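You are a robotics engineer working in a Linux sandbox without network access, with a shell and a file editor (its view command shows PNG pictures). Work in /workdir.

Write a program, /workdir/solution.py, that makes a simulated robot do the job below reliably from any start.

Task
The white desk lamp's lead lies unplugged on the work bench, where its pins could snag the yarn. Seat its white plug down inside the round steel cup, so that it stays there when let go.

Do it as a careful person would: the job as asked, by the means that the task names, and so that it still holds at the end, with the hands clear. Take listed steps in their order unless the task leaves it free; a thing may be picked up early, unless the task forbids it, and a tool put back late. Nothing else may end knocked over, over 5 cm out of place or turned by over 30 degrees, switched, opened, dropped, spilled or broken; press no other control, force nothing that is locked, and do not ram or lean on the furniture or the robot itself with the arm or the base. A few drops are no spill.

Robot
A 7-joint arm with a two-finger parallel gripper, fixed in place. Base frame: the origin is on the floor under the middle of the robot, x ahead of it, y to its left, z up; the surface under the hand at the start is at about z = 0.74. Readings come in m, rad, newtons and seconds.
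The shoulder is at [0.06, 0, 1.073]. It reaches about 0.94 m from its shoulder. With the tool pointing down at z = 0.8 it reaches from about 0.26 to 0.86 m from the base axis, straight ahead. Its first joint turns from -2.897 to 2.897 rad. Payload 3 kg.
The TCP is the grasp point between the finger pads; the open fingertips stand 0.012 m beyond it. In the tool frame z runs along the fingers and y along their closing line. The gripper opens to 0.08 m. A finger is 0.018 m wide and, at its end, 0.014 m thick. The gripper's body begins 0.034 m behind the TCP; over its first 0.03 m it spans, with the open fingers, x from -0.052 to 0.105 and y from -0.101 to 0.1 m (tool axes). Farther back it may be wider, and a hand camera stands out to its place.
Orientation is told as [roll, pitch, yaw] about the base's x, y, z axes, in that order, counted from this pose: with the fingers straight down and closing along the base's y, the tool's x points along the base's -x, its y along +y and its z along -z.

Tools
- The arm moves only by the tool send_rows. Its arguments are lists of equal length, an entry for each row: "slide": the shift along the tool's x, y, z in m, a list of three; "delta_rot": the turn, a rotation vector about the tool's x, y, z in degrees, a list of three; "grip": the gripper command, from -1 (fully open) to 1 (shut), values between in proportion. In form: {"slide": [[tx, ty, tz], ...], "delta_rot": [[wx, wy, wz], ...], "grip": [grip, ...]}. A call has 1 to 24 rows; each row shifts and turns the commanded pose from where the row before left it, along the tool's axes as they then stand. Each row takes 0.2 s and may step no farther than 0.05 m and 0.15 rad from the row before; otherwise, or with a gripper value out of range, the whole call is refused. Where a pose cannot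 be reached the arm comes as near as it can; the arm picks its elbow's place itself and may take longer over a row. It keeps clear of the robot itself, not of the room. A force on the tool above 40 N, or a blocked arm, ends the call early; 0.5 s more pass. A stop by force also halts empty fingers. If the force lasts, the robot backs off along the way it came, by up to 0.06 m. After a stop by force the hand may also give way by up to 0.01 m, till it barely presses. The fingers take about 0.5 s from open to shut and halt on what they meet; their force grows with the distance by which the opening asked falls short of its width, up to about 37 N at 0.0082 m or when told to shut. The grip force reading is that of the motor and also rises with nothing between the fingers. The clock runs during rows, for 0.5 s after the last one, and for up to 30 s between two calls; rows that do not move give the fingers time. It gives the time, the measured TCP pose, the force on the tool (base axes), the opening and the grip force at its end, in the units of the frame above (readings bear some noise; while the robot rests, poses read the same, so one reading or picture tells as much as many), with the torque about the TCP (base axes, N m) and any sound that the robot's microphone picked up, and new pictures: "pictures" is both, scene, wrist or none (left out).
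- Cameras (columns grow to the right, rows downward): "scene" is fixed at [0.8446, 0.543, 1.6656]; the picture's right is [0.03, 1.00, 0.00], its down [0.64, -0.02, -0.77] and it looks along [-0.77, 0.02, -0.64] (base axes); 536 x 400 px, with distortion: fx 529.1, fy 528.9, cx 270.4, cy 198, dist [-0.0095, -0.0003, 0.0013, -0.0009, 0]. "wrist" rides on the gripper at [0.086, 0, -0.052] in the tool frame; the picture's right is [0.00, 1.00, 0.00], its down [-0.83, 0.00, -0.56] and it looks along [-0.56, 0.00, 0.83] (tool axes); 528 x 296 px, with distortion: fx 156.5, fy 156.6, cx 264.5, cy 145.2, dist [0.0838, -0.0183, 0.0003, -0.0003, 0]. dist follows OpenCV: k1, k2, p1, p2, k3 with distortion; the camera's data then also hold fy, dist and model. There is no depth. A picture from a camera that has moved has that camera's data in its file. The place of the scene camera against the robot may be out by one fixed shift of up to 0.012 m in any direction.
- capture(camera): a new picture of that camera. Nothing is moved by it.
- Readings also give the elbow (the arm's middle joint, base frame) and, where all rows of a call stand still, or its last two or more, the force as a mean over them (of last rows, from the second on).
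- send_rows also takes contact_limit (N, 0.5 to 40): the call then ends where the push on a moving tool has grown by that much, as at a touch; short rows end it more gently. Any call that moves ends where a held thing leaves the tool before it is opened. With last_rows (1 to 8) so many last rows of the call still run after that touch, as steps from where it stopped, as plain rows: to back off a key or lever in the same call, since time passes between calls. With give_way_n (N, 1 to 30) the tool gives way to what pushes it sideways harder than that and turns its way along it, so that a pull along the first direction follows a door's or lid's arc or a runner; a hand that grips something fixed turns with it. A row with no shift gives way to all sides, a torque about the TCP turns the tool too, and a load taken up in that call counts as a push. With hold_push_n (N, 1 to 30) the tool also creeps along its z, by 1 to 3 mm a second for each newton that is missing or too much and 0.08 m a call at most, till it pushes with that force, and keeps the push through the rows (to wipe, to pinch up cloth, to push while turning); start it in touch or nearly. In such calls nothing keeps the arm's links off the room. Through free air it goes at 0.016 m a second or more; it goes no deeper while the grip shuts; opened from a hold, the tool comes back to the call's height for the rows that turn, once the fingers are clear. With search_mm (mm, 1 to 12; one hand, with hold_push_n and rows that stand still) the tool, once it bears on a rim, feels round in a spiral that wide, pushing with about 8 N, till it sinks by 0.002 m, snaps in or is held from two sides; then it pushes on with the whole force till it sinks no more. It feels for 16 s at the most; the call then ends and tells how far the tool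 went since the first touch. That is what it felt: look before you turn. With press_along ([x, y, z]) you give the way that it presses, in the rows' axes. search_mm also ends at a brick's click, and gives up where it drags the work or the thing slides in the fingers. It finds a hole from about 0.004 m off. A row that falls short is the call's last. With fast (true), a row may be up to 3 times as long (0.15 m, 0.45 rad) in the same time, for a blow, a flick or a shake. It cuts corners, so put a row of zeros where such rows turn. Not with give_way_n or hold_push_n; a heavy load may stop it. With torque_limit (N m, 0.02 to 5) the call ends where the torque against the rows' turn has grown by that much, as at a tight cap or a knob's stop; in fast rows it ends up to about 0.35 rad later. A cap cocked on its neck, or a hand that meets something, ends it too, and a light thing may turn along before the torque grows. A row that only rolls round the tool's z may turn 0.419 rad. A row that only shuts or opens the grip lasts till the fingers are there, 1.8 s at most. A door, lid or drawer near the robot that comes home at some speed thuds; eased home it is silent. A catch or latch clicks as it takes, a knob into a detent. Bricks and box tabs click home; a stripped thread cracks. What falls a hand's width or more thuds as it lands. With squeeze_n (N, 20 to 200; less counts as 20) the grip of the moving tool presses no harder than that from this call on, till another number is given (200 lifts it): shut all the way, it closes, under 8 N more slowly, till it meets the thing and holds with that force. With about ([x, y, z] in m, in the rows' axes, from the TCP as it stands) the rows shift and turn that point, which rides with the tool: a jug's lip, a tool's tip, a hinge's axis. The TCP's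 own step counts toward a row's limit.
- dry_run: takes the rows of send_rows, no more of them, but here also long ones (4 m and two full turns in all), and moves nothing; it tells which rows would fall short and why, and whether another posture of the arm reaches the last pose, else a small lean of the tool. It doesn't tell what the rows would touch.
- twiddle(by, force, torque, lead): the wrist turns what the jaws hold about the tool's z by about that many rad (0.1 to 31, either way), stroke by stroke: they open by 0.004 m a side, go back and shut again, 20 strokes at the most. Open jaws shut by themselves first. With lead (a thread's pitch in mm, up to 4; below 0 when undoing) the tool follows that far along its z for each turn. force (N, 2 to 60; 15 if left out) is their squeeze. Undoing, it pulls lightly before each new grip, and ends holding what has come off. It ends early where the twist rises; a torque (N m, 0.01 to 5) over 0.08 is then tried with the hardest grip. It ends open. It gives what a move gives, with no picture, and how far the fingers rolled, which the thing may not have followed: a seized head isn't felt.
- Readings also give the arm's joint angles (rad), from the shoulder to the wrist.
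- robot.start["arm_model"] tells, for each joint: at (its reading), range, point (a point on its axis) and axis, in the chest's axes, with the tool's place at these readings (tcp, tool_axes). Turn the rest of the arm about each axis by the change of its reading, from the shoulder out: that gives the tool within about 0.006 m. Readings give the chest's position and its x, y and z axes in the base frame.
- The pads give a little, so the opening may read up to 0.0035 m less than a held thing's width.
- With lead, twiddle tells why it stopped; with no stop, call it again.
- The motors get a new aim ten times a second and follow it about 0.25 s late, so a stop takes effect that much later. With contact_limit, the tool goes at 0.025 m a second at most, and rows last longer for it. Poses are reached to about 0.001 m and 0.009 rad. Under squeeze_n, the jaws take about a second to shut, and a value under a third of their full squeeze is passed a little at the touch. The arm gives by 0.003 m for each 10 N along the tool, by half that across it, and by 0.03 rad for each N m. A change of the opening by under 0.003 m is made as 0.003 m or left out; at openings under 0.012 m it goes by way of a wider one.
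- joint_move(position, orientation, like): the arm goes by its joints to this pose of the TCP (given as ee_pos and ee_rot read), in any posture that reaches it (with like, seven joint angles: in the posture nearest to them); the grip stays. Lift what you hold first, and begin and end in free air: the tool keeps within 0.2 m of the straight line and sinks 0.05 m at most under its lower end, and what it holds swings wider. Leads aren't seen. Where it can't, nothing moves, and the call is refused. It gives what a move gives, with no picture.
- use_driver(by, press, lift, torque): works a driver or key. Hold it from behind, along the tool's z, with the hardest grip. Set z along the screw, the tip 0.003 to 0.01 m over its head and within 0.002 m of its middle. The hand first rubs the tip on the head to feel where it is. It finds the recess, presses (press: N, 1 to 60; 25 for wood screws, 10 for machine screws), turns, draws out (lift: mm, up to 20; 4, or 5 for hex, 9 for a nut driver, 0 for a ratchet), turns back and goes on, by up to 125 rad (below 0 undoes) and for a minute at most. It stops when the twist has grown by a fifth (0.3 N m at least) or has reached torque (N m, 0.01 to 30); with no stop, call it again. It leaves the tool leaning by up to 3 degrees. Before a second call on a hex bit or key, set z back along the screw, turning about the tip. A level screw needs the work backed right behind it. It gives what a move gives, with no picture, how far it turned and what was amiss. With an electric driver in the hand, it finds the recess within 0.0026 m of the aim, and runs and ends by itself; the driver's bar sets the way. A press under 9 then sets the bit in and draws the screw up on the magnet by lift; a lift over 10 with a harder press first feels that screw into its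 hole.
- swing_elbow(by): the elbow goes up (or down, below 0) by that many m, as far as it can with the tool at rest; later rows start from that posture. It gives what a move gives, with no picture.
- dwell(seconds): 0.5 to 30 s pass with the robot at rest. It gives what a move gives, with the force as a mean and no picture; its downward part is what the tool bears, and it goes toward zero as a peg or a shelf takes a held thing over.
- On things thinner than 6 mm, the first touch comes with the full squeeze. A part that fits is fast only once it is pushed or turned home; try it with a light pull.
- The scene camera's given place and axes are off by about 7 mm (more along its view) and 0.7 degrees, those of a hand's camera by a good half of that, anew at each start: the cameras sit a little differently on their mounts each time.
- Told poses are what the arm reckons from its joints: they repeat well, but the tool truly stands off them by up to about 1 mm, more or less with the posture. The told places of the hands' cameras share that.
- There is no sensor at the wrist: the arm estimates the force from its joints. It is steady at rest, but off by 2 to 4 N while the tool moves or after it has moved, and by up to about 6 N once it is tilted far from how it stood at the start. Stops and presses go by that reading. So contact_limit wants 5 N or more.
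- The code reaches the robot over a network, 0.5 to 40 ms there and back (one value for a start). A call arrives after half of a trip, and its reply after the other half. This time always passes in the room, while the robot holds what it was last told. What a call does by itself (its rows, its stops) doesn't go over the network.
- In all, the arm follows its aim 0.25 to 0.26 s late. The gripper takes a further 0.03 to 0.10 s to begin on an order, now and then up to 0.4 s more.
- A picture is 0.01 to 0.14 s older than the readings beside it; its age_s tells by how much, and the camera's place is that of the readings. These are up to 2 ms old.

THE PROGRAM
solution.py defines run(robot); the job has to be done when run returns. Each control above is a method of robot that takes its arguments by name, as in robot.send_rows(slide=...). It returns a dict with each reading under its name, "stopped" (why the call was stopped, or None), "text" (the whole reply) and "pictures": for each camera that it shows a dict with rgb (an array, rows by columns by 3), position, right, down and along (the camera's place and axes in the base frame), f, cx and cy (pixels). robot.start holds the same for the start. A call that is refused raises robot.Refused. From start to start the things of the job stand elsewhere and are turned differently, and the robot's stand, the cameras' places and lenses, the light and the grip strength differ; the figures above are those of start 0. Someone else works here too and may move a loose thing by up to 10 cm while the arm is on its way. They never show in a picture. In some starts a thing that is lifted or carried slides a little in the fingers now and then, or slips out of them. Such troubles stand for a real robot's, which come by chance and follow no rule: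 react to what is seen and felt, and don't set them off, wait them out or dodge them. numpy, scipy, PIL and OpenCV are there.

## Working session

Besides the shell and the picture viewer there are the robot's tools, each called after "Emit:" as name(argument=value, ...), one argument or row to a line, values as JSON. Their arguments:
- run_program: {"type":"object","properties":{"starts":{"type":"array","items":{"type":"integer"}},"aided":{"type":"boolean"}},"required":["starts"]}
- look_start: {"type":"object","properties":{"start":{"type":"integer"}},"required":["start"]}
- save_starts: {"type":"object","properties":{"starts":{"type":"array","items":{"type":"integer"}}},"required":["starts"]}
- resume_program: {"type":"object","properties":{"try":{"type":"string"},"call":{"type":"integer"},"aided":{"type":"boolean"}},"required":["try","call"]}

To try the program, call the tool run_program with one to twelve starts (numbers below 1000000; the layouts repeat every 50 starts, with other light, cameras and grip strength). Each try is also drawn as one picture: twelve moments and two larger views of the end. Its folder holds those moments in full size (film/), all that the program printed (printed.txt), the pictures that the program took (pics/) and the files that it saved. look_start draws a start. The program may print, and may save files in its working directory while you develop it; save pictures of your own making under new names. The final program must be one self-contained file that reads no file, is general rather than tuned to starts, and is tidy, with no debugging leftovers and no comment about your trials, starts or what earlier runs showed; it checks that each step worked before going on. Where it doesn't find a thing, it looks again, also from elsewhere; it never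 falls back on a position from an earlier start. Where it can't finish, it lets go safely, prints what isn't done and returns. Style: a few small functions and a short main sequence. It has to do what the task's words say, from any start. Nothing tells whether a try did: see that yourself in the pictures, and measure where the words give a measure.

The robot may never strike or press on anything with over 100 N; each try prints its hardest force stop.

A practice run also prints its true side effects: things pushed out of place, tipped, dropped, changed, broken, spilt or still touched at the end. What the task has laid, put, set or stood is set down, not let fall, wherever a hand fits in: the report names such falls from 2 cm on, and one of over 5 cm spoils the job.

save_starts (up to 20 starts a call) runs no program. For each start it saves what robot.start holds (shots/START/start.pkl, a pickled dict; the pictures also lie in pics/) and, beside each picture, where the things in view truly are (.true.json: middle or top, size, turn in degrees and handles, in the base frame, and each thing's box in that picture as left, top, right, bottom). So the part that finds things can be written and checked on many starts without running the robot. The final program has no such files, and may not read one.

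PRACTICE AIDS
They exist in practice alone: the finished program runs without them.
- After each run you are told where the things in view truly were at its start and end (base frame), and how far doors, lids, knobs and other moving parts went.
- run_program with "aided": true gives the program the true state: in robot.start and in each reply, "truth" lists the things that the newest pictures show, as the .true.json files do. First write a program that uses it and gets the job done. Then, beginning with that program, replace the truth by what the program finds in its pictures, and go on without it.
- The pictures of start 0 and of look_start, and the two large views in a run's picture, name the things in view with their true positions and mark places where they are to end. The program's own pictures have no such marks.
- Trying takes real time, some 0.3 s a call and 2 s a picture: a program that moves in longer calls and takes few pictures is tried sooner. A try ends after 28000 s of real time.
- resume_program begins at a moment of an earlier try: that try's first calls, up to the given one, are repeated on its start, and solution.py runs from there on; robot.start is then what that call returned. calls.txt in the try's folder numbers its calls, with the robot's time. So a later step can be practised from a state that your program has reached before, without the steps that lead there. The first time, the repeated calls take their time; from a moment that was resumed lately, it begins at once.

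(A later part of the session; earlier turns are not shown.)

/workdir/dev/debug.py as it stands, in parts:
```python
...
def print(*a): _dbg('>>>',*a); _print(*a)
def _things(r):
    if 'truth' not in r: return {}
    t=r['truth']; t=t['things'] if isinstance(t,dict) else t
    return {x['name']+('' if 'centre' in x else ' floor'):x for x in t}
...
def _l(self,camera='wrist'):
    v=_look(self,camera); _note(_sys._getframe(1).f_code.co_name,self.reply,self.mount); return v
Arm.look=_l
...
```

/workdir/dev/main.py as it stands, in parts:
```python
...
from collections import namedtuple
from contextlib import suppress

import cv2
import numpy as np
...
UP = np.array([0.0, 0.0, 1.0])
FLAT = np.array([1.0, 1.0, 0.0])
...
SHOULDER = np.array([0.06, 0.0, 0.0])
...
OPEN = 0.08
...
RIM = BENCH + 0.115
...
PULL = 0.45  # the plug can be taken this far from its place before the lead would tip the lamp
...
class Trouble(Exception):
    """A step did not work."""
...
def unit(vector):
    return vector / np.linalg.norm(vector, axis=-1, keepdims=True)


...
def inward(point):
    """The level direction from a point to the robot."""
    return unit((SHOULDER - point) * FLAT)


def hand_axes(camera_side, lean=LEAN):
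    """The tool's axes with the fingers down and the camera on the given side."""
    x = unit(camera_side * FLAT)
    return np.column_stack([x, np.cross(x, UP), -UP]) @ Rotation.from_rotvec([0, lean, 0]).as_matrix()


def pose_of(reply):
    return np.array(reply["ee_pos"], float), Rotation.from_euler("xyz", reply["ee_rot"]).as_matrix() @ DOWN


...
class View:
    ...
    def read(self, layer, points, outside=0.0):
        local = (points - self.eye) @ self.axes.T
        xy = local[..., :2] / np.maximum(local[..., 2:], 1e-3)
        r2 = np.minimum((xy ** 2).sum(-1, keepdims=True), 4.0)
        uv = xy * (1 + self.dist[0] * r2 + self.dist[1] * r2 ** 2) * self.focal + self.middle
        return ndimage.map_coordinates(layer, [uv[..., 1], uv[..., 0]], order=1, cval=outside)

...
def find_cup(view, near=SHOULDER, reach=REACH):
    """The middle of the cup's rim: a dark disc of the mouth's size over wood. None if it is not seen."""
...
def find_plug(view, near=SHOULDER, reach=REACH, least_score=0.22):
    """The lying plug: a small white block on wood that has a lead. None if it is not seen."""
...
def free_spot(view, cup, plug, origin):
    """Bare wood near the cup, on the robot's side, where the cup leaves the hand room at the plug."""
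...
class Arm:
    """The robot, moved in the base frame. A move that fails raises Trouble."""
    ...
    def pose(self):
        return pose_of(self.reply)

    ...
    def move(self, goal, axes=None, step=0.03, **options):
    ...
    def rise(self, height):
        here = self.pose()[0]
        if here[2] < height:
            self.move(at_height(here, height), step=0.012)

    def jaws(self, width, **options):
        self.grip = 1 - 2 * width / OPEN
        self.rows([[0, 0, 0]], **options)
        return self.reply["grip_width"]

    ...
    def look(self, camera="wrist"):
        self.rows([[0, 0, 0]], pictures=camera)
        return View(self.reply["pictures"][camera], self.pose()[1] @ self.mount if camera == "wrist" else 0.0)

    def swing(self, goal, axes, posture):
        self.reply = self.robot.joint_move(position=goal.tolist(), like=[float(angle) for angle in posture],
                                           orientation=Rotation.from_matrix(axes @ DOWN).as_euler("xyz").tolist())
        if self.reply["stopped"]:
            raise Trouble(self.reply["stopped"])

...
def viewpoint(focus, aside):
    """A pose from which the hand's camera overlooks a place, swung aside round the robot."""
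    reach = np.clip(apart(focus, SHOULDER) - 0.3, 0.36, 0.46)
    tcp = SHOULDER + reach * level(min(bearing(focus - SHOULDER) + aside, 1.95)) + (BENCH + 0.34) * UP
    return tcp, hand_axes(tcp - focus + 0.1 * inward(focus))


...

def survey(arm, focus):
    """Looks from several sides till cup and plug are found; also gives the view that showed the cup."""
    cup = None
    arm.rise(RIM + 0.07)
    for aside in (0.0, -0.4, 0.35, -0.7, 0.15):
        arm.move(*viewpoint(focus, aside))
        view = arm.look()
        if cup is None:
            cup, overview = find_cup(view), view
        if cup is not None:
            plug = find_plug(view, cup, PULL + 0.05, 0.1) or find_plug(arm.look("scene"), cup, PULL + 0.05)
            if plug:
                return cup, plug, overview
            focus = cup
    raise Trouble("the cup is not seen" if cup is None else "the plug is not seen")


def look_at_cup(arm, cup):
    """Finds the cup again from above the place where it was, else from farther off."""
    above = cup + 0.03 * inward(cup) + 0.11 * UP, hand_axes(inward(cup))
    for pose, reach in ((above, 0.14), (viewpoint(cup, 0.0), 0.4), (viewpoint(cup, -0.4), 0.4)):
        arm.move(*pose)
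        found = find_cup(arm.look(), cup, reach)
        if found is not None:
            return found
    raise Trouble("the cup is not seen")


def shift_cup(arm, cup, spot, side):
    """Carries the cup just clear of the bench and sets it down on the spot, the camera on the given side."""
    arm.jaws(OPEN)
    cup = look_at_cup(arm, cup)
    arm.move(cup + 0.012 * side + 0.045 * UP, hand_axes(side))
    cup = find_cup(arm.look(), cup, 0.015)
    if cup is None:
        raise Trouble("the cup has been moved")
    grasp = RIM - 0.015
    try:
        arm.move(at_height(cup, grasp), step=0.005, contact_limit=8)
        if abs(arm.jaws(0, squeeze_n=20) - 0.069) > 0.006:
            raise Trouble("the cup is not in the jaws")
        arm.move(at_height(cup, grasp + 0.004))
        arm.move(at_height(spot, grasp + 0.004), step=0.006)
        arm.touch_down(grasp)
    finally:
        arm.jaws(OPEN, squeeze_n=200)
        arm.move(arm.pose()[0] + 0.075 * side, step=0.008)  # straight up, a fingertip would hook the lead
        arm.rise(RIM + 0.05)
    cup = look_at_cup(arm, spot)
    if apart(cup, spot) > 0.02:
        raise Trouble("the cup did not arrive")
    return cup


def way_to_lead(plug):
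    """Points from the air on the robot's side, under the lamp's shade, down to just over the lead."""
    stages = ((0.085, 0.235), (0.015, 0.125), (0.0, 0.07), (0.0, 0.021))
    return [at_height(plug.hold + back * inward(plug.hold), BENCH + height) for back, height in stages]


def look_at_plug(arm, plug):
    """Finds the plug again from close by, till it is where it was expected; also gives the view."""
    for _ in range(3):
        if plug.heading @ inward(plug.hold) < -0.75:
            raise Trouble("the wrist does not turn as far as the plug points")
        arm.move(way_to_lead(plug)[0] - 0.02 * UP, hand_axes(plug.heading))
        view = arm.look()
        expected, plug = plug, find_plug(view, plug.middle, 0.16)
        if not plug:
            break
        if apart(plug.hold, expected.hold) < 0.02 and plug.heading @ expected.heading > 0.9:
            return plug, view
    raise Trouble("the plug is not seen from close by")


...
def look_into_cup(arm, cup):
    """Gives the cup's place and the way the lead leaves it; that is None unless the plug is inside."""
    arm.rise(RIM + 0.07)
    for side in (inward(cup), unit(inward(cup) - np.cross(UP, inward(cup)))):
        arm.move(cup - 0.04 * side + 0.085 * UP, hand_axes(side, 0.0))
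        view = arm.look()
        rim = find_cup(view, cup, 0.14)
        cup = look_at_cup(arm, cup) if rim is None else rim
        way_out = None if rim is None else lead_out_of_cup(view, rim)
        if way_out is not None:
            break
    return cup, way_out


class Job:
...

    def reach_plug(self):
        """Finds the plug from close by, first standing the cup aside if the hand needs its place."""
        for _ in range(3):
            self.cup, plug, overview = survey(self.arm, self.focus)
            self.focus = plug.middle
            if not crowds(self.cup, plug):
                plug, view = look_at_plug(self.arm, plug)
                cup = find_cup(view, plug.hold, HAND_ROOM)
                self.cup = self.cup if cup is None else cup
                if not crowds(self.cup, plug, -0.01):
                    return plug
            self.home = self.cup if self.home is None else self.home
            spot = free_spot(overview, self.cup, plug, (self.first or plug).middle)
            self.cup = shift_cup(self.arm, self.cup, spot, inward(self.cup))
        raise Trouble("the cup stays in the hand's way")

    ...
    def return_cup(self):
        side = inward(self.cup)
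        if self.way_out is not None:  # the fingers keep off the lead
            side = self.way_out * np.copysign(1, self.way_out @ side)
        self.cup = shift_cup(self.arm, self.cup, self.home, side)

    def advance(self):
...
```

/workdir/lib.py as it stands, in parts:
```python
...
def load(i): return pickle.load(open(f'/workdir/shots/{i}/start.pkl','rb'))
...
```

```bash
cd /workdir && python - <<'E'
s=open('dev/main.py').read()
a=s.index('def survey(arm, focus):'); b=s.index('def look_at_cup(arm, cup):')
s=s[:a]+'''def search_cup(arm, focus):
    """Sweeps the hand's camera round the robot till the cup is found; also gives the view that showed it."""
    arm.rise(RIM + 0.07)
    for turn in (0.0, -0.4, -0.8, -0.2, 0.4, 0.8):
        view = arm.look_from(*viewpoint(SHOULDER + Rotation.from_rotvec(turn * UP).apply(focus - SHOULDER), 0.0))
        cup = find_cup(view)
        if cup is not None:
            return cup, view
    raise Trouble("the cup is not seen")


def search_plug(arm, cup, overview):
    """Finds the plug near the cup: in the overview, else from other sides."""
    other_views = (arm.look_from(*viewpoint(cup, aside)) for aside in (0.0, -0.4, -0.7, 0.35))
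    for view in chain([overview], other_views):
        plug = find_plug(view, cup, PULL + 0.05, 0.1) or find_plug(arm.look("scene"), cup, PULL + 0.05)
        if plug:
            return plug
    raise Trouble("the plug is not seen")


'''+s[b:]
def rep(o,n):
    global s
    assert s.count(o)==1,o
    s=s.replace(o,n)
rep("from contextlib import suppress\n","from contextlib import suppress\nfrom itertools import chain\n")
rep('''    def swing(self, goal, axes, posture):''','''    def look_from(self, goal, axes):
        self.move(goal, axes)
        return self.look()

    def swing(self, goal, axes, posture):''')
rep('''        arm.move(*pose)
        found = find_cup(arm.look(), cup, reach)
''','''        found = find_cup(arm.look_from(*pose), cup, reach)
''')
rep('''    arm.jaws(OPEN)
    cup = look_at_cup(arm, cup)
    arm.move(cup + 0.012 * side + 0.045 * UP, hand_axes(side))
    cup = find_cup(arm.look(), cup, 0.015)
''','''    arm.jaws(OPEN)
    cup = find_cup(arm.look_from(cup + 0.012 * side + 0.045 * UP, hand_axes(side)), cup, 0.015)
''')
rep('''        arm.move(way_to_lead(plug)[0] - 0.02 * UP, hand_axes(plug.heading))
        view = arm.look()
''','''        view = arm.look_from(way_to_lead(plug)[0] - 0.02 * UP, hand_axes(plug.heading))
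''')
rep('''        arm.move(cup - 0.04 * side + 0.085 * UP, hand_axes(side, 0.0))
        view = arm.look()
''','''        view = arm.look_from(cup - 0.04 * side + 0.085 * UP, hand_axes(side, 0.0))
''')
rep('''            self.cup, plug, overview = survey(self.arm, self.focus)
''','''            self.cup, overview = search_cup(self.arm, self.focus)
            plug = search_plug(self.arm, self.cup, overview)
''')
rep('''            self.home = self.cup if self.home is None else self.home
            spot = free_spot(overview, self.cup, plug, (self.first or plug).middle)
            self.cup = shift_cup(self.arm, self.cup, spot, inward(self.cup))
''','''            self.carry_cup(free_spot(overview, self.cup, plug, (self.first or plug).middle), inward(self.cup))
''')
rep('''    def reach_plug(self):''','''    def carry_cup(self, spot, side):
        self.cup = look_at_cup(self.arm, self.cup)
        self.home = self.cup if self.home is None else self.home
        self.cup = shift_cup(self.arm, self.cup, spot, side)

    def reach_plug(self):''')
rep('''        self.cup = shift_cup(self.arm, self.cup, self.home, side)
''','''        self.carry_cup(self.home, side)
''')
open('dev/main.py','w').write(s)
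E
awk 'length>120' dev/main.py; diff dev/main_v5.py dev/main.py
sed -i "s/_note(_sys._getframe(1).f_code.co_name,self.reply,self.mount)/_note(_sys._getframe(2 if _sys._getframe(1).f_code.co_name=='look_from' else 1).f_code.co_name,self.reply,self.mount)/" dev/debug.py
cat > dev/exp12.py <<'E'

def rough_place(start):
    tcp=pose_of(start)[0]
    return tcp - 0.3 * inward(tcp)
E
cat dev/main.py dev/debug.py dev/exp12.py > solution.py
python - <<'E'
import pickle,glob,json,numpy as np
rows=[]
for f in glob.glob('/workdir/shots/10[0-4]*/start.pkl'):
    n=int(f.split('/')[-2])
    if n<1000: continue
    s=pickle.load(open(f,'rb')); T=json.load(open(f.replace('start.pkl','pics/000_scene.true.json')))['things']
    c=[t.get('centre',t.get('top')) for t in T if t['name']=='steel cup']
    if not c: continue
    b=lambda p:np.arctan2(p[1],p[0]-.06)
    rows.append((round(b(c[0])-b(s['ee_pos']),2),n,round(b(s['ee_pos']),2)))
print(sorted(rows))
E
```

```text
7a8
> from itertools import chain
134c135,139
<         light, warmth = (np.median(light[bench]), np.median(warmth[bench])) if bench.sum() > 20 else (4.7, 0.7)
---
>         if bench.sum() > 20:
>             bench &= tint > np.percentile(tint[bench], 90) - 0.03  # a wall of much the same colour is less yellow
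>             light, warmth = np.median(light[bench]), np.median(warmth[bench])
>         else:
>             light, warmth = 4.7, 0.7
322a328,331
>     def look_from(self, goal, axes):
>         self.move(goal, axes)
>         return self.look()
> 
371,373c380,381
< def survey(arm, focus):
<     """Looks from several sides till cup and plug are found; also gives the view that showed the cup."""
<     cup = None
---
> def search_cup(arm, focus):
>     """Sweeps the hand's camera round the robot till the cup is found; also gives the view that showed it."""
375,379c383,385
<     for aside in (0.0, -0.4, 0.35, -0.7, 0.15):
<         arm.move(*viewpoint(focus, aside))
<         view = arm.look()
<         if cup is None:
<             cup, overview = find_cup(view), view
---
>     for turn in (0.0, -0.4, -0.8, -0.2, 0.4, 0.8):
>         view = arm.look_from(*viewpoint(SHOULDER + Rotation.from_rotvec(turn * UP).apply(focus - SHOULDER), 0.0))
>         cup = find_cup(view)
381,385c387,398
<             plug = find_plug(view, cup, PULL + 0.05, 0.1) or find_plug(arm.look("scene"), cup, PULL + 0.05)
<             if plug:
<                 return cup, plug, overview
<             focus = cup
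<     raise Trouble("the cup is not seen" if cup is None else "the plug is not seen")
---
>             return cup, view
>     raise Trouble("the cup is not seen")
> 
> 
> def search_plug(arm, cup, overview):
>     """Finds the plug near the cup: in the overview, else from other sides."""
>     other_views = (arm.look_from(*viewpoint(cup, aside)) for aside in (0.0, -0.4, -0.7, 0.35))
>     for view in chain([overview], other_views):
>         plug = find_plug(view, cup, PULL + 0.05, 0.1) or find_plug(arm.look("scene"), cup, PULL + 0.05)
>         if plug:
>             return plug
>     raise Trouble("the plug is not seen")
392,393c405
<         arm.move(*pose)
<         found = find_cup(arm.look(), cup, reach)
---
>         found = find_cup(arm.look_from(*pose), cup, reach)
402,404c414
<     cup = look_at_cup(arm, cup)
<     arm.move(cup + 0.012 * side + 0.045 * UP, hand_axes(side))
<     cup = find_cup(arm.look(), cup, 0.015)
---
>     cup = find_cup(arm.look_from(cup + 0.012 * side + 0.045 * UP, hand_axes(side)), cup, 0.015)
436,437c446
<         arm.move(way_to_lead(plug)[0] - 0.02 * UP, hand_axes(plug.heading))
<         view = arm.look()
---
>         view = arm.look_from(way_to_lead(plug)[0] - 0.02 * UP, hand_axes(plug.heading))
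548,549c557
<         arm.move(cup - 0.04 * side + 0.085 * UP, hand_axes(side, 0.0))
<         view = arm.look()
---
>         view = arm.look_from(cup - 0.04 * side + 0.085 * UP, hand_axes(side, 0.0))
569a578,582
>     def carry_cup(self, spot, side):
>         self.cup = look_at_cup(self.arm, self.cup)
>         self.home = self.cup if self.home is None else self.home
>         self.cup = shift_cup(self.arm, self.cup, spot, side)
> 
573c586,587
<             self.cup, plug, overview = survey(self.arm, self.focus)
---
>             self.cup, overview = search_cup(self.arm, self.focus)
>             plug = search_plug(self.arm, self.cup, overview)
581,583c595
<             self.home = self.cup if self.home is None else self.home
<             spot = free_spot(overview, self.cup, plug, (self.first or plug).middle)
<             self.cup = shift_cup(self.arm, self.cup, spot, inward(self.cup))
---
>             self.carry_cup(free_spot(overview, self.cup, plug, (self.first or plug).middle), inward(self.cup))
608c620
<         self.cup = shift_cup(self.arm, self.cup, self.home, side)
---
>         self.carry_cup(self.home, side)
[(np.float64(-0.77), 1036, np.float64(2.37)), (np.float64(-0.76), 1007, np.float64(2.32)), (np.float64(-0.73), 1024, np.float64(2.25)), (np.float64(-0.71), 1015, np.float64(2.36)), (np.float64(-0.69), 1047, np.float64(2.21)), (np.float64(-0.68), 1001, np.float64(2.34)), (np.float64(-0.66), 1016, np.float64(1.67)), (np.float64(-0.61), 1034, np.float64(2.12)), (np.float64(-0.56), 1045, np.float64(2.14)), (np.float64(-0.54), 1002, np.float64(1.99)), (np.float64(-0.54), 1008, np.float64(1.96)), (np.float64(-0.52), 1038, np.float64(1.95)), (np.float64(-0.49), 1033, np.float64(2.07)), (np.float64(-0.45), 1013, np.float64(2.05)), (np.float64(-0.39), 1020, np.float64(1.87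)), (np.float64(-0.39), 1031, np.float64(2.02)), (np.float64(-0.32), 1011, np.float64(1.52)), (np.float64(-0.32), 1042, np.float64(1.75)), (np.float64(-0.28), 1037, np.float64(1.75)), (np.float64(-0.21), 1021, np.float64(1.33)), (np.float64(-0.2), 1006, np.float64(1.39)), (np.float64(-0.19), 1000, np.float64(1.63)), (np.float64(-0.18), 1010, np.float64(1.81)), (np.float64(-0.17), 1030, np.float64(1.09)), (np.float64(-0.07), 1004, np.float64(1.61)), (np.float64(-0.07), 1046, np.float64(1.14)), (np.float64(-0.05), 1026, np.float64(1.61)), (np.float64(-0.01), 1014, np.float64(1.62)), (np.float64(-0.01), 1022, np.float64(1.69)), (np.float64(0.01), 1029, np.float64(1.65)), (np.float64(0.09), 1017, np.float64(1.08)), (np.float64(0.1), 1039, np.float64(0.94)), (np.float64(0.17), 1025, np.float64(0.85)), (np.float64(0.27), 1018, np.float64(1.36)), (np.float64(0.34), 1032, np.float64(1.23)), (np.float64(0.39), 1043, np.float64(0.78)), (np.float64(0.45), 1044, np.float64(0.74)), (np.float64(0.5), 1049, np.float64(0.7)), (np.float64(0.52), 1023, np.float64(0.59)), (np.float64(0.53), 1003, np.float64(1.05)), (np.float64(0.54), 1012, np.float64(1.09)), (np.float64(0.56), 1005, np.float64(0.93)), (np.float64(0.59), 1041, np.float64(0.43)), (np.float64(0.62), 1048, np.float64(0.53)), (np.float64(0.77), 1040, np.float64(0.88)), (np.float64(0.95), 1019, np.float64(0.17))]
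```

Emit:
run_program(
  starts=[170465,1019,1040,1036,1015,1005],
  aided=true,
)

```text
start 170465: the program ran to its end; ended at 144 s after 102 calls; force stops 0; side effects: none; picture: runs/048_start170465/film.png
truly, at the start (base frame, m): desk lamp plug middle [0.11, 0.784, 0.761], turned 2.0 degrees; steel cup top [0.002, 0.702, 0.744], turned -87.0 degrees
truly, at the end (base frame, m): desk lamp plug middle [0.011, 0.705, 0.788], turned 101.0 degrees; steel cup top [0.004, 0.703, 0.744], turned -78.0 degrees; steel cup middle [0.004, 0.703, 0.798], turned -78.0 degrees; desk lamp cord middle [0.078, 0.824, 0.781]; desk lamp middle [0.024, 0.945, 0.968], turned -85.0 degrees; woven sample middle [-0.148, 0.777, 0.741], its own corners [[-0.256, 0.671, 0.742], [-0.04, 0.677, 0.741], [-0.043, 0.876, 0.741], [-0.26, 0.871, 0.741]], 100% lying open; desk lamp switch middle [0.1, 0.905, 0.762], slid to -0.0 (shut 0.0, open 0.002); yarn scale tare button middle [-0.085, 0.934, 0.759], slid to -0.0 (shut 0.0, open 0.002); pencil middle [-0.285, 0.75, 0.744], turned 88.0 degrees; yarn scale middle [-0.14, 1.02, 0.749], turned 0.0 degrees; old warp slip middle [-0.375, 0.715, 0.74], its own corners [[-0.442, 0.683, 0.74], [-0.315, 0.672, 0.74], [-0.308, 0.747, 0.74], [-0.435, 0.758, 0.74]], 100% lying open
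truly, parts that move: yarn scale tare button slides from 0 (shut) to 2 (open) mm: -0 at the start, -0 to -0 on the way, -0 at the end; desk lamp switch slides from 0 (shut) to 2 (open) mm: -0 at the start, -0 to -0 on the way, -0 at the end
Trouble: the cup did not arrive
The plug is in the cup.

start 1019: the program ran to its end; ended at 71 s after 53 calls; force stops 0; side effects: none; picture: runs/048_start1019/film.png
truly, at the start (base frame, m): desk lamp plug middle [0.597, 0.442, 0.761], turned -43.0 degrees; steel cup top [0.253, 0.407, 0.744], turned 101.0 degrees
truly, at the end (base frame, m): desk lamp plug middle [0.259, 0.404, 0.788], turned 46.0 degrees; steel cup middle [0.253, 0.408, 0.798], turned 101.0 degrees; desk lamp cord middle [0.442, 0.447, 0.784]; woven sample middle [0.409, 0.619, 0.741], its own corners [[0.258, 0.62, 0.742], [0.415, 0.471, 0.741], [0.554, 0.615, 0.741], [0.396, 0.765, 0.741]], 100% lying open; pencil middle [0.293, 0.697, 0.744], turned 43.0 degrees; old warp slip middle [0.205, 0.735, 0.74], its own corners [[0.135, 0.76, 0.74], [0.216, 0.662, 0.74], [0.275, 0.711, 0.74], [0.193, 0.809, 0.74]], 100% lying open; desk lamp switch middle [0.623, 0.543, 0.762], slid to -0.0 (shut 0.0, open 0.002); desk lamp middle [0.664, 0.619, 0.968], turned -176.0 degrees; yarn scale tare button middle [0.565, 0.685, 0.759], slid to -0.0 (shut 0.0, open 0.002)
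truly, parts that move: yarn scale tare button slides from 0 (shut) to 2 (open) mm: -0 at the start, -0 to -0 on the way, -0 at the end; desk lamp switch slides from 0 (shut) to 2 (open) mm: -0 at the start, -0 to -0 on the way, -0 at the end
The plug is in the cup.

start 1040: the program ran to its end; ended at 69 s after 51 calls; force stops 0; side effects: none; picture: runs/048_start1040/film.png
truly, at the start (base frame, m): desk lamp plug middle [0.11, 0.784, 0.761], turned 2.0 degrees; steel cup top [0.022, 0.521, 0.744], turned 39.0 degrees
truly, at the end (base frame, m): desk lamp plug middle [0.028, 0.525, 0.788], turned 106.0 degrees; steel cup top [0.022, 0.521, 0.744], turned 39.0 degrees; steel cup middle [0.022, 0.521, 0.798], turned 39.0 degrees; desk lamp cord middle [0.084, 0.703, 0.784]; woven sample middle [-0.148, 0.777, 0.741], its own corners [[-0.256, 0.671, 0.742], [-0.039, 0.676, 0.741], [-0.043, 0.876, 0.741], [-0.26, 0.871, 0.741]], 100% lying open; desk lamp switch middle [0.085, 0.888, 0.762], slid to -0.0 (shut 0.0, open 0.002); desk lamp middle [0.03, 0.954, 0.968], turned -107.0 degrees; pencil middle [-0.285, 0.75, 0.744], turned 88.0 degrees; yarn scale tare button middle [-0.085, 0.934, 0.759], slid to -0.0 (shut 0.0, open 0.002)
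truly, parts that move: yarn scale tare button slides from 0 (shut) to 2 (open) mm: -0 at the start, -0 to -0 on the way, -0 at the end; desk lamp switch slides from 0 (shut) to 2 (open) mm: -0 at the start, -0 to -0 on the way, -0 at the end
The plug is in the cup.

start 1036: the program ran to its end; ended at 74 s after 56 calls; force stops 0; side effects: none; picture: runs/048_start1036/film.png
truly, at the start (base frame, m): desk lamp plug middle [0.06, 0.834, 0.761], turned 2.0 degrees; steel cup top [0.044, 0.543, 0.744], turned -83.0 degrees
truly, at the end (base frame, m): desk lamp plug middle [0.049, 0.548, 0.788], turned 112.0 degrees; steel cup middle [0.044, 0.543, 0.798], turned -83.0 degrees; desk lamp cord middle [0.072, 0.736, 0.784]; woven sample middle [-0.198, 0.827, 0.741], its own corners [[-0.306, 0.721, 0.742], [-0.089, 0.726, 0.741], [-0.093, 0.926, 0.741], [-0.31, 0.921, 0.741]], 100% lying open; desk lamp switch middle [0.043, 0.946, 0.762], slid to -0.0 (shut 0.0, open 0.002); desk lamp middle [-0.009, 1.014, 0.968], turned -109.0 degrees
truly, parts that move: yarn scale tare button slides from 0 (shut) to 2 (open) mm: -0 at the start, -0 to -0 on the way, -0 at the end; desk lamp switch slides from 0 (shut) to 2 (open) mm: -0 at the start, -0 to -0 on the way, -0 at the end; tool drawer slides from 0 (shut) to 300 (open) mm: 0 at the start, 0 to 0 on the way, 0 at the end
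The plug is in the cup.

start 1015: the program ran to its end; ended at 124 s after 90 calls; force stops 0; side effects: none; picture: runs/048_start1015/film.png
truly, at the start (base frame, m): desk lamp plug middle [0.11, 0.784, 0.761], turned 2.0 degrees; steel cup top [0.002, 0.702, 0.744], turned -87.0 degrees
truly, at the end (base frame, m): desk lamp plug middle [0.009, 0.706, 0.793], turned 112.0 degrees; steel cup top [0.003, 0.703, 0.744], turned -87.0 degrees; steel cup middle [0.003, 0.703, 0.798], turned -87.0 degrees; desk lamp cord middle [0.07, 0.822, 0.78]; desk lamp middle [0.026, 0.95, 0.968], turned -93.0 degrees; woven sample middle [-0.148, 0.777, 0.741], its own corners [[-0.256, 0.671, 0.742], [-0.039, 0.676, 0.741], [-0.043, 0.876, 0.741], [-0.26, 0.871, 0.741]], 100% lying open; desk lamp switch middle [0.096, 0.9, 0.762], slid to -0.0 (shut 0.0, open 0.002); yarn scale tare button middle [-0.085, 0.934, 0.759], slid to -0.0 (shut 0.0, open 0.002); pencil middle [-0.285, 0.75, 0.744], turned 88.0 degrees; yarn scale middle [-0.14, 1.02, 0.749], turned 0.0 degrees; old warp slip middle [-0.375, 0.715, 0.74], its own corners [[-0.442, 0.683, 0.74], [-0.315, 0.672, 0.74], [-0.308, 0.747, 0.74], [-0.435, 0.758, 0.74]], 100% lying open
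truly, parts that move: yarn scale tare button slides from 0 (shut) to 2 (open) mm: -0 at the start, -0 to -0 on the way, -0 at the end; desk lamp switch slides from 0 (shut) to 2 (open) mm: -0 at the start, -0 to -0 on the way, -0 at the end; tool drawer slides from 0 (shut) to 300 (open) mm: 0 at the start, 0 to 0 on the way, 0 at the end
The plug is in the cup.

start 1005: the program ran to its end; ended at 107 s after 79 calls; force stops 0; side effects: none; picture: runs/048_start1005/film.png
truly, at the start (base frame, m): desk lamp plug middle [0.11, 0.784, 0.761], turned 2.0 degrees; steel cup top [0.115, 0.661, 0.744], turned 4.0 degrees
truly, at the end (base frame, m): desk lamp plug middle [0.119, 0.664, 0.794], turned 126.0 degrees; steel cup top [0.114, 0.659, 0.744], turned 2.0 degrees; steel cup middle [0.114, 0.659, 0.798], turned 2.0 degrees; desk lamp cord middle [0.117, 0.796, 0.781]; desk lamp middle [0.027, 0.947, 0.968], turned -88.0 degrees; desk lamp switch middle [0.1, 0.902, 0.762], slid to -0.0 (shut 0.0, open 0.002); woven sample middle [-0.148, 0.777, 0.741], its own corners [[-0.256, 0.671, 0.742], [-0.039, 0.676, 0.741], [-0.043, 0.876, 0.741], [-0.26, 0.871, 0.741]], 100% lying open; yarn scale tare button middle [-0.085, 0.934, 0.759], slid to -0.0 (shut 0.0, open 0.002)
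truly, parts that move: yarn scale tare button slides from 0 (shut) to 2 (open) mm: -0 at the start, -0 to -0 on the way, -0 at the end; desk lamp switch slides from 0 (shut) to 2 (open) mm: -0 at the start, -0 to -0 on the way, -0 at the end
The plug is in the cup.
```

```bash
cd /workdir && cut -c1-190 runs/048_start170465/dbg.txt; for n in 1019 1040 1036 1015 1005; do echo == $n; grep -A2 "search_" runs/048_start$n/dbg.txt | grep -v '^--' | cut -c1-110 | head -24; done
```

```text
#0 start t=0.0 tcp [0.3828, 0.358, 1.1162] plug [0.11, 0.784, 0.761] 15 cup [0.002 0.702 0.744] None
#1 get_ready t=2.7 tcp [0.3683, 0.342, 1.0804] plug [0.11, 0.784, 0.761] 15 cup [0.002 0.702 0.744] None
#2 search_cup t=4.3 tcp [0.3678, 0.3415, 1.0795] plug [0.11, 0.784, 0.761] 15 cup [0.002 0.702 0.744] None
     find_cup None
#3 search_cup t=7.7 tcp [0.4768, 0.1946, 1.0792] plug [0.11, 0.784, 0.761] 15 cup [0.002 0.702 0.744] None
     find_cup None
#4 search_cup t=11.1 tcp [0.5194, 0.0169, 1.0805] plug [0.11, 0.784, 0.761] 15 cup [0.002 0.702 0.744] None
     find_cup None
#5 search_cup t=15.1 tcp [0.431, 0.2733, 1.0787] plug [0.11, 0.784, 0.761] 15 cup [0.002 0.702 0.744] None
     find_cup None
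#6 search_cup t=19.1 tcp [0.2107, 0.4354, 1.0806] plug [0.11, 0.784, 0.761] 15 cup [0.002 0.702 0.798] 0
     find_cup err mm [1.8 1.4]
     find_plug err mm [0.6 2.  5. ]
#7 look_at_cup t=23.8 tcp [0.0074, 0.6745, 0.965] plug [0.11, 0.784, 0.761] 15 cup [0.002 0.702 0.798] 0
     find_cup err mm [ 1.8 -0.9]
#8 shift_cup t=26.4 tcp [0.0039, 0.689, 0.9008] plug [0.11, 0.784, 0.761] 15 cup [0.002 0.702 0.798] 0
     find_cup err mm [ 1.6 -0.4]
    ! touch_down shift_cup t 36.7 [-0.0258, 0.6142, 0.8446] F [-0.4, 0.6, 2.0] w 0.0682 stopped in row 4: the force on the tool changed by as much as was aske 
#9 look_at_cup t=43.7 tcp [-0.0227, 0.5844, 0.9654] plug [0.11, 0.784, 0.761] 15 cup [-0.026  0.619  0.798] 0
     find_cup err mm [2.2 0.1]
#10 search_cup t=46.3 tcp [0.0899, 0.459, 1.0795] plug [0.11, 0.784, 0.761] 15 cup [-0.026  0.619  0.798] 0
     find_cup err mm [2.4 0.6]
     find_plug err mm [3.4 8.3 5. ]
#11 look_at_plug t=50.2 tcp [0.1413, 0.6554, 0.9545] plug [0.11, 0.784, 0.761] 15 cup [-0.026  0.619  0.798] 0
     find_plug err mm [1.5 1.7 5. ]
     find_cup None
    ! touch_down pick_up t 58.9 [0.147, 0.7358, 0.7539] F [-0.9, -0.7, 1.0] w 0.0235 stopped in row 9: the force on the tool changed by as much as was aske 
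#12 look_under_hand t=68.6 tcp [0.1371, 0.6508, 0.9753] plug [0.12, 0.645, 0.905] 81 cup [-0.026  0.619  0.798] 0
     find_hanging_plug err mm [-5.7  6.9 -1.7]
#13 look_under_hand t=72.8 tcp [-0.0221, 0.6365, 0.9814] plug [-0.021, 0.62, 0.91] 88 cup [-0.026  0.619  0.798] 0
     find_hanging_plug err mm [-6.6  0.9 -4. ]
     find_cup err mm [ 1.6 -0.4]
#14 look_under_hand t=74.3 tcp [-0.0189, 0.6337, 0.9792] plug [-0.019, 0.617, 0.908] 86 cup [-0.026  0.619  0.798] 0
     find_hanging_plug err mm [-7.6  1.3 -3.9]
     find_cup err mm [ 1.6 -0.8]
#15 look_under_hand t=76.3 tcp [-0.0171, 0.6342, 0.9656] plug [-0.021, 0.617, 0.895] 84 cup [-0.026  0.619  0.798] 0
     find_hanging_plug err mm [-7.7  2.1 -4.2]
     find_cup err mm [1.9 0.4]
#16 look_under_hand t=77.9 tcp [-0.0123, 0.6345, 0.9627] plug [-0.019, 0.618, 0.892] 82 cup [-0.026  0.619  0.798] 0
     find_hanging_plug err mm [-8.6  1.7 -2.8]
     find_cup err mm [1.4 0.4]
#17 lower_plug t=80.7 tcp [-0.0091, 0.634, 0.9476] plug [-0.017, 0.618, 0.877] 81 cup [-0.026  0.619  0.798] 0
     find_cup err mm [ 1.4 -0.3]
     find_hanging_plug err mm [-8.2  1.2 -2. ]
#18 lower_plug t=83.1 tcp [-0.0095, 0.6342, 0.9358] plug [-0.018, 0.618, 0.865] 80 cup [-0.026  0.619  0.798] 0
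     find_cup err mm [ 2.1 -0.2]
     find_hanging_plug err mm [-8.2  2.1 -1.2]
#19 lower_plug t=85.2 tcp [-0.0091, 0.6338, 0.923] plug [-0.019, 0.618, 0.853] 80 cup [-0.026  0.619  0.798] 0
     find_cup err mm [ 1.4 -0.3]
     find_hanging_plug err mm [-6.8  1.9 -2. ]
#20 lower_plug t=87.2 tcp [-0.0099, 0.6344, 0.9116] plug [-0.02, 0.618, 0.841] 79 cup [-0.026  0.619  0.798] 0
     find_cup err mm [ 1.2 -0.2]
     find_hanging_plug err mm [-8.2  7.2 -1.4]
#21 look_into_cup t=95.4 tcp [-0.0296, 0.6588, 0.9393] plug [-0.019, 0.621, 0.788] 87 cup [-0.026  0.619  0.798] 0
     find_cup err mm [ 1.8 -0.5]
     way out 58
#22 look_at_cup t=97.2 tcp [-0.0204, 0.589, 0.966] plug [-0.019, 0.621, 0.788] 87 cup [-0.026  0.619  0.798] 0
     find_cup err mm [ 2.5 -0.5]
#23 shift_cup t=100.4 tcp [-0.0303, 0.6086, 0.8999] plug [-0.019, 0.621, 0.788] 87 cup [-0.026  0.619  0.798] 0
     find_cup err mm [ 0.9 -0.5]
    ! touch_down shift_cup t 110.7 [0.0036, 0.7014, 0.8447] F [-2.4, -2.0, -0.6] w 0.0686 stopped in row 5: the force on the tool changed by as much as was aske 
#24 look_at_cup t=118.2 tcp [0.0058, 0.6712, 0.9651] plug [-0.013, 0.674, 0.787] 87 cup [-0.019  0.672  0.798] 0
     find_cup err mm [ 1.5 -1.3]
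>>> Trouble: the cup did not arrive
#25 look_into_cup t=119.8 tcp [-0.0292, 0.6581, 0.94] plug [-0.013, 0.674, 0.787] 87 cup [-0.019  0.672  0.798] 0
     find_cup err mm [ 1.4 -0.1]
     way out 60
#26 look_at_cup t=121.5 tcp [-0.0142, 0.6419, 0.9656] plug [-0.013, 0.674, 0.787] 87 cup [-0.019  0.672  0.798] 0
     find_cup err mm [ 1.6 -0.5]
#27 shift_cup t=124.7 tcp [-0.0233, 0.6612, 0.8995] plug [-0.013, 0.674, 0.787] 87 cup [-0.019  0.672  0.798] 0
     find_cup err mm [-0.4 -1.2]
#28 look_at_cup t=140.9 tcp [0.0059, 0.6713, 0.9658] plug [0.011, 0.705, 0.788] 86 cup [0.004 0.703 0.798] 0
     find_cup err mm [ 1.7 -0.5]
#29 look_into_cup t=142.9 tcp [0.0027, 0.7419, 0.9396] plug [0.011, 0.705, 0.788] 86 cup [0.004 0.703 0.798] 0
     find_cup err mm [ 1.6 -1.4]
     way out 60
>>> The plug is in the cup.
== 1019
#2 search_cup t=3.7 tcp [0.4147, 0.0633, 1.0794] plug [0.597, 0.442, 0.761] 15 cup None None
     find_cup None
#3 search_cup t=6.9 tcp [0.4109, -0.081, 1.0799] plug [0.597, 0.442, 0.761] 15 cup None None
     find_cup None
#4 search_cup t=10.2 tcp [0.3522, -0.2102, 1.0804] plug [0.597, 0.442, 0.761] 15 cup None None
     find_cup None
#5 search_cup t=13.7 tcp [0.42, -0.0094, 1.0796] plug [0.597, 0.442, 0.761] 15 cup None None
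     find_cup None
#6 search_cup t=17.2 tcp [0.362, 0.1955, 1.0803] plug [0.597, 0.442, 0.761] 15 cup [0.253 0.407 0.798] 0
     find_cup err mm [0.6 0.7]
     find_plug err mm [ 2.1 -0.3  5. ]
== 1040
#2 search_cup t=4.4 tcp [0.3441, 0.3419, 1.08] plug [0.11, 0.784, 0.761] 15 cup [0.022 0.521 0.744] None
     find_cup None
#3 search_cup t=7.5 tcp [0.4557, 0.2049, 1.0804] plug [0.11, 0.784, 0.761] 15 cup [0.022 0.521 0.744] None
     find_cup None
#4 search_cup t=10.8 tcp [0.5035, 0.0348, 1.0802] plug [0.11, 0.784, 0.761] 15 cup [0.022 0.521 0.744] None
     find_cup None
#5 search_cup t=14.7 tcp [0.4059, 0.2789, 1.0803] plug [0.11, 0.784, 0.761] 15 cup [0.022 0.521 0.744] None
     find_cup None
#6 search_cup t=18.5 tcp [0.1891, 0.4258, 1.0796] plug [0.11, 0.784, 0.761] 15 cup [0.022 0.521 0.798] 0
     find_cup err mm [-0.4  0.1]
     find_plug err mm [-2.7  3.4  5. ]
== 1036
#2 search_cup t=19.2 tcp [-0.1071, 0.4192, 1.0798] plug [0.06, 0.834, 0.761] 15 cup [0.044 0.543 0.798] 0
     find_cup None
#3 search_cup t=22.8 tcp [-0.1073, 0.419, 1.0802] plug [0.06, 0.834, 0.761] 15 cup [0.044 0.543 0.798] 0
     find_cup err mm [-0.3  1.8]
     find_plug err mm [-0.1  8.4  5. ]
== 1015
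#2 search_cup t=19.8 tcp [-0.1071, 0.4185, 1.0797] plug [0.11, 0.784, 0.761] 15 cup [0.002 0.702 0.798] 0
     find_cup err mm [ 1.6 -1.5]
     find_plug None
#3 search_plug t=21.6 tcp [-0.1071, 0.4185, 1.0797] plug [0.11, 0.784, 0.761] 15 cup [0.002 0.702 0.798] 0
     find_plug err mm [-2.2 -3.8  5. ]
#4 look_at_cup t=25.2 tcp [0.0078, 0.6705, 0.9671] plug [0.11, 0.784, 0.761] 15 cup [0.002 0.702 0.798] 0
#7 search_cup t=48.1 tcp [0.0877, 0.4593, 1.0799] plug [0.11, 0.784, 0.761] 15 cup [-0.027  0.602  0.798] 0
     find_cup err mm [ 0.2 -2.9]
     find_plug err mm [-2.1 -1.   5. ]
== 1005
#2 search_cup t=4.4 tcp [0.3087, 0.3345, 1.08] plug [0.11, 0.784, 0.761] 15 cup [0.115 0.661 0.744] None
     find_cup err mm [ 0.  -1.9]
     find_plug None
#3 search_plug t=5.9 tcp [0.3087, 0.3345, 1.08] plug [0.11, 0.784, 0.761] 15 cup [0.115 0.661 0.744] None
     find_plug err mm [  8.1 -15.7   5. ]
#4 look_at_cup t=9.9 tcp [0.1128, 0.6293, 0.9636] plug [0.11, 0.784, 0.761] 15 cup [0.115 0.661 0.798] 0
#7 search_cup t=32.6 tcp [0.0941, 0.4583, 1.0797] plug [0.11, 0.784, 0.761] 15 cup [0.085 0.553 0.798] 0
     find_cup err mm [ 0.4 -0.3]
     find_plug err mm [-0.8  1.2  5. ]
```

View /workdir/runs/048_start170465/film.png

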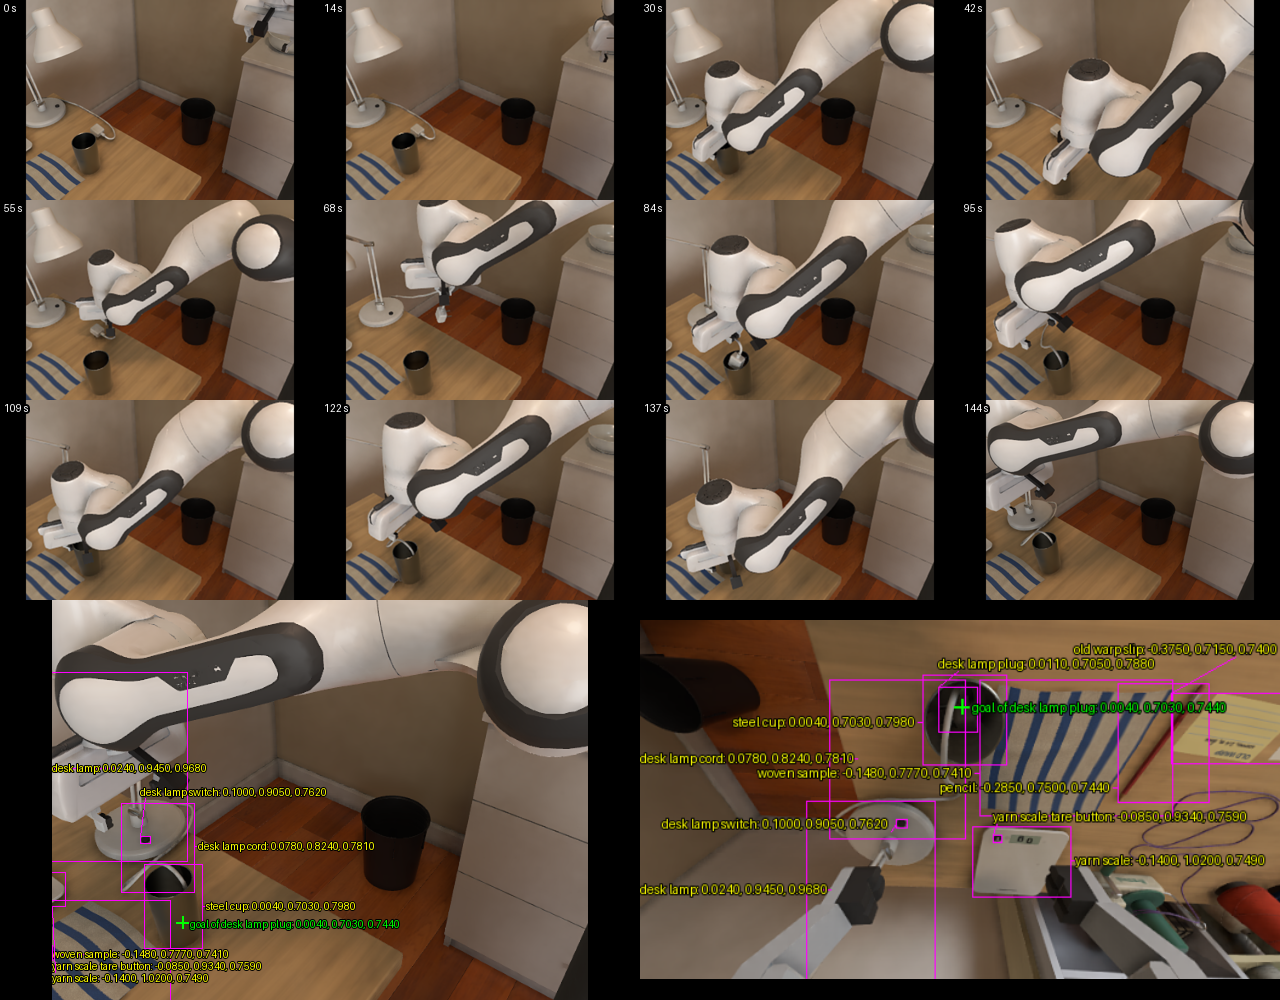

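```bash
cd /workdir && awk '$2>103 && $2<120' runs/048_start170465/calls.txt; cat > dev/exp13.py <<'E'

def run(robot):
    arm=Arm(robot); arm.grip=1.0
    def show(tag):
        arm.rows([[0,0,0]],pictures='both'); T=_things(arm.reply)
        _print(tag,arm.reply['ee_pos'],arm.reply['grip_width'],{k:(v.get('centre'),v.get('yaw'),v.get('tilt'),v.get('top_z')) for k,v in T.items() if k in('steel cup','desk lamp cord')})
    show('held')
    arm.jaws(OPEN,squeeze_n=200); show('open')
    side=unit(arm.pose()[1][:,0]*FLAT)
    for i in range(6):
        arm.move(arm.pose()[0]+0.0125*side,step=0.008); show(i)
    arm.rise(RIM+0.05); show('up')
E
cat dev/main.py dev/debug.py dev/exp13.py > solution.py
```

```text
73 103.5 s send_rows
74 104.8 s send_rows
75 105.6 s send_rows
76 109.1 s send_rows
77 110.7 s send_rows
78 111.6 s send_rows
79 114.1 s send_rows
80 115.6 s send_rows
81 117.5 s send_rows
82 118.2 s send_rows
83 119.1 s send_rows
84 119.8 s send_rows
```

Emit:
resume_program(
  try="048_start170465",
  call=77,
  aided=true,
)

```text
start 170465: the program ran to its end; ended at 125 s after 17 calls; force stops 0; side effects: none; picture: runs/049_start170465/film.png
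truly, at the start (base frame, m): desk lamp plug middle [0.11, 0.784, 0.761], turned 2.0 degrees; steel cup top [0.002, 0.702, 0.744], turned -87.0 degrees
truly, at the end (base frame, m): steel cup top [-0.012, 0.685, 0.744], turned -76.0 degrees; steel cup middle [-0.012, 0.685, 0.798], turned -76.0 degrees; woven sample middle [-0.148, 0.777, 0.741], its own corners [[-0.256, 0.671, 0.742], [-0.043, 0.676, 0.742], [-0.043, 0.876, 0.741], [-0.26, 0.871, 0.741]], 100% lying open; desk lamp cord middle [0.073, 0.816, 0.781]; pencil middle [-0.285, 0.75, 0.744], turned 88.0 degrees; yarn scale tare button middle [-0.085, 0.934, 0.759], slid to -0.0 (shut 0.0, open 0.002); desk lamp middle [0.024, 0.945, 0.968], turned -85.0 degrees; yarn scale middle [-0.14, 1.02, 0.749], turned 0.0 degrees
truly, parts that move: yarn scale tare button slides from 0 (shut) to 2 (open) mm: -0 at the start, -0 to -0 on the way, -0 at the end; desk lamp switch slides from 0 (shut) to 2 (open) mm: -0 at the start, -0 to -0 on the way, -0 at the end
held [0.0049, 0.701, 0.8445] 0.0686 {'steel cup': ([0.0, 0.694, 0.798], -91.0, 1, None), 'desk lamp cord': ([0.079, 0.818, 0.781], None, None, 0.86)}
open [0.0049, 0.701, 0.8445] 0.0797 {'steel cup': ([-0.012, 0.685, 0.798], -76.0, 0, None), 'desk lamp cord': ([0.073, 0.816, 0.781], None, None, 0.86)}
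0 [-0.0021, 0.691, 0.8443] 0.0797 {'steel cup': ([-0.012, 0.685, 0.798], -76.0, 0, None), 'desk lamp cord': ([0.073, 0.816, 0.781], None, None, 0.86)}
1 [-0.0087, 0.6804, 0.844] 0.0797 {'steel cup': ([-0.012, 0.685, 0.798], -76.0, 0, None), 'desk lamp cord': ([0.073, 0.816, 0.781], None, None, 0.86)}
2 [-0.0151, 0.6695, 0.8443] 0.0797 {'steel cup': ([-0.012, 0.685, 0.798], -76.0, 0, None), 'desk lamp cord': ([0.073, 0.816, 0.781], None, None, 0.86)}
3 [-0.0223, 0.6592, 0.8444] 0.0797 {'steel cup': ([-0.012, 0.685, 0.798], -76.0, 0, None), 'desk lamp cord': ([0.073, 0.816, 0.781], None, None, 0.86)}
4 [-0.0289, 0.6488, 0.8442] 0.0797 {'steel cup': ([-0.012, 0.685, 0.798], -76.0, 0, None), 'desk lamp cord': ([0.073, 0.816, 0.781], None, None, 0.86)}
5 [-0.0359, 0.6383, 0.8442] 0.0797 {'steel cup': ([-0.012, 0.685, 0.798], -76.0, 0, None), 'desk lamp cord': ([0.073, 0.816, 0.781], None, None, 0.86)}
up [-0.0356, 0.6378, 0.905] 0.0797 {'steel cup': ([-0.012, 0.685, 0.798], -76.0, 0, None), 'desk lamp cord': ([0.073, 0.816, 0.781], None, None, 0.86)}
```

```bash
cd /workdir && ls runs/049_start170465/pics | head -12; python - <<'E'
import cv2,glob,numpy as np
f=sorted(glob.glob('runs/049_start170465/pics/*_wrist.png')); g=sorted(glob.glob('runs/049_start170465/pics/*_scene.png'))
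w=[cv2.resize(cv2.imread(x)[:,100:430],None,fx=1.8,fy=1.8) for x in (f[-9],f[-8],f[-1])]
s=[cv2.resize(cv2.imread(x)[150:400,:280],(594,530)) for x in (g[-9],g[-8],g[-1])]
cv2.imwrite('tmp/v.png',np.vstack([np.hstack(w),np.hstack(s)]))
E
cat tmp/ret.py; python tmp/ret.py 034; python tmp/ret.py 040; python tmp/ret.py 048
```

```text
096_scene.json
096_scene.png
096_wrist.json
096_wrist.png
098_scene.json
098_scene.png
098_wrist.json
098_wrist.png
100_scene.json
100_scene.png
100_wrist.json
100_wrist.png
import sys,glob,pickle,re,numpy as np
for d in sorted(sum([glob.glob(f'/workdir/runs/{p}_start*') for p in sys.argv[1:]],[])):
    try: L=pickle.load(open(d+'/log.pkl','rb')); txt=open(d+'/dbg.txt').read()
    except Exception: continue
    sc=[i for i,e in enumerate(L) if e['tag']=='shift_cup']
    sc=[i for i in sc if i-1 not in sc]
    if len(sc)<2: continue
    def cup(e):
        T=e['truth']
        return np.array(T['steel cup']['centre'][:2]) if 'steel cup' in T else np.array(T['steel cup floor']['top'][:2]) if 'steel cup floor' in T else np.full(2,np.nan)
    home,park,end=cup(L[sc[0]]),cup(L[sc[1]]),cup(L[-1])
    sw=[e['truth']['desk lamp switch']['centre'][:2] for e in L if 'desk lamp switch' in e['truth']]
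    yaw=[e['truth'][k]['yaw'] for e in L for k in ('steel cup','steel cup floor') if k in e['truth']]
    b=lambda v: round(np.degrees(np.arctan2(v[1],v[0])))
    print(d[14:],'carry %.0f mm at'%(1000*np.linalg.norm(home-park)),b(home-park),'lamp at',b(np.array(sw[-1])-park) if sw else None,'outward',b(park-[0.06,0]),'way out',re.findall(r'way out (\S+)',txt),'end off mm',np.round((end-home)*1000),'tilt',L[-1]['truth'].get('steel cup',{}).get('tilt'),'plug z',L[-1]['truth'].get('desk lamp plug',{}).get('centre',[0,0,0])[2],'turned',round((yaw[-1]-yaw[0]+180)%360-180),len(sc))
034_start0 carry 133 mm at 81 lamp at 93 outward 83 way out ['75', '68'] end off mm [-1. -4.] tilt 0 plug z 0.794 turned -1 2
034_start100 carry 205 mm at 85 lamp at 95 outward 81 way out ['78', '68'] end off mm [ 1. -3.] tilt 0 plug z 0.793 turned -1 2
034_start27 carry 81 mm at 91 lamp at 93 outward 89 way out ['75', '70'] end off mm [ 1. -3.] tilt 0 plug z 0.792 turned 0 2
034_start52 carry 116 mm at 81 lamp at 95 outward 84 way out ['80', '72'] end off mm [-2. -9.] tilt 0 plug z 0.793 turned -4 2
034_start58 carry 114 mm at 80 lamp at 94 outward 82 way out ['82', '78'] end off mm [-2.  0.] tilt 0 plug z 0.791 turned 0 2
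040_start101 carry 116 mm at 90 lamp at 80 outward 96 way out ['65', '65'] end off mm [3. 3.] tilt 0 plug z 0.79 turned -1 2
040_start102 carry 129 mm at 82 lamp at 93 outward 83 way out ['80', '75'] end off mm [2. 2.] tilt 0 plug z 0.79 turned 1 2
040_start108 carry 114 mm at 75 lamp at 93 outward 83 way out ['80', '75'] end off mm [ 1. -1.] tilt 0 plug z 0.793 turned 1 2
040_start115 carry 93 mm at 72 lamp at 68 outward 98 way out ['65', '58'] end off mm [2. 1.] tilt 0 plug z 0.791 turned -1 2
048_start1005 carry 112 mm at 74 lamp at 88 outward 87 way out ['72', '65'] end off mm [-1. -2.] tilt 0 plug z 0.794 turned -2 2
048_start1015 carry 104 mm at 74 lamp at 68 outward 98 way out ['63', '58'] end off mm [1. 1.] tilt 0 plug z 0.793 turned 0 2
048_start170465 carry 88 mm at 71 lamp at 66 outward 98 way out ['58', '60', '60'] end off mm [2. 1.] tilt 0 plug z 0.788 turned 9 3
```

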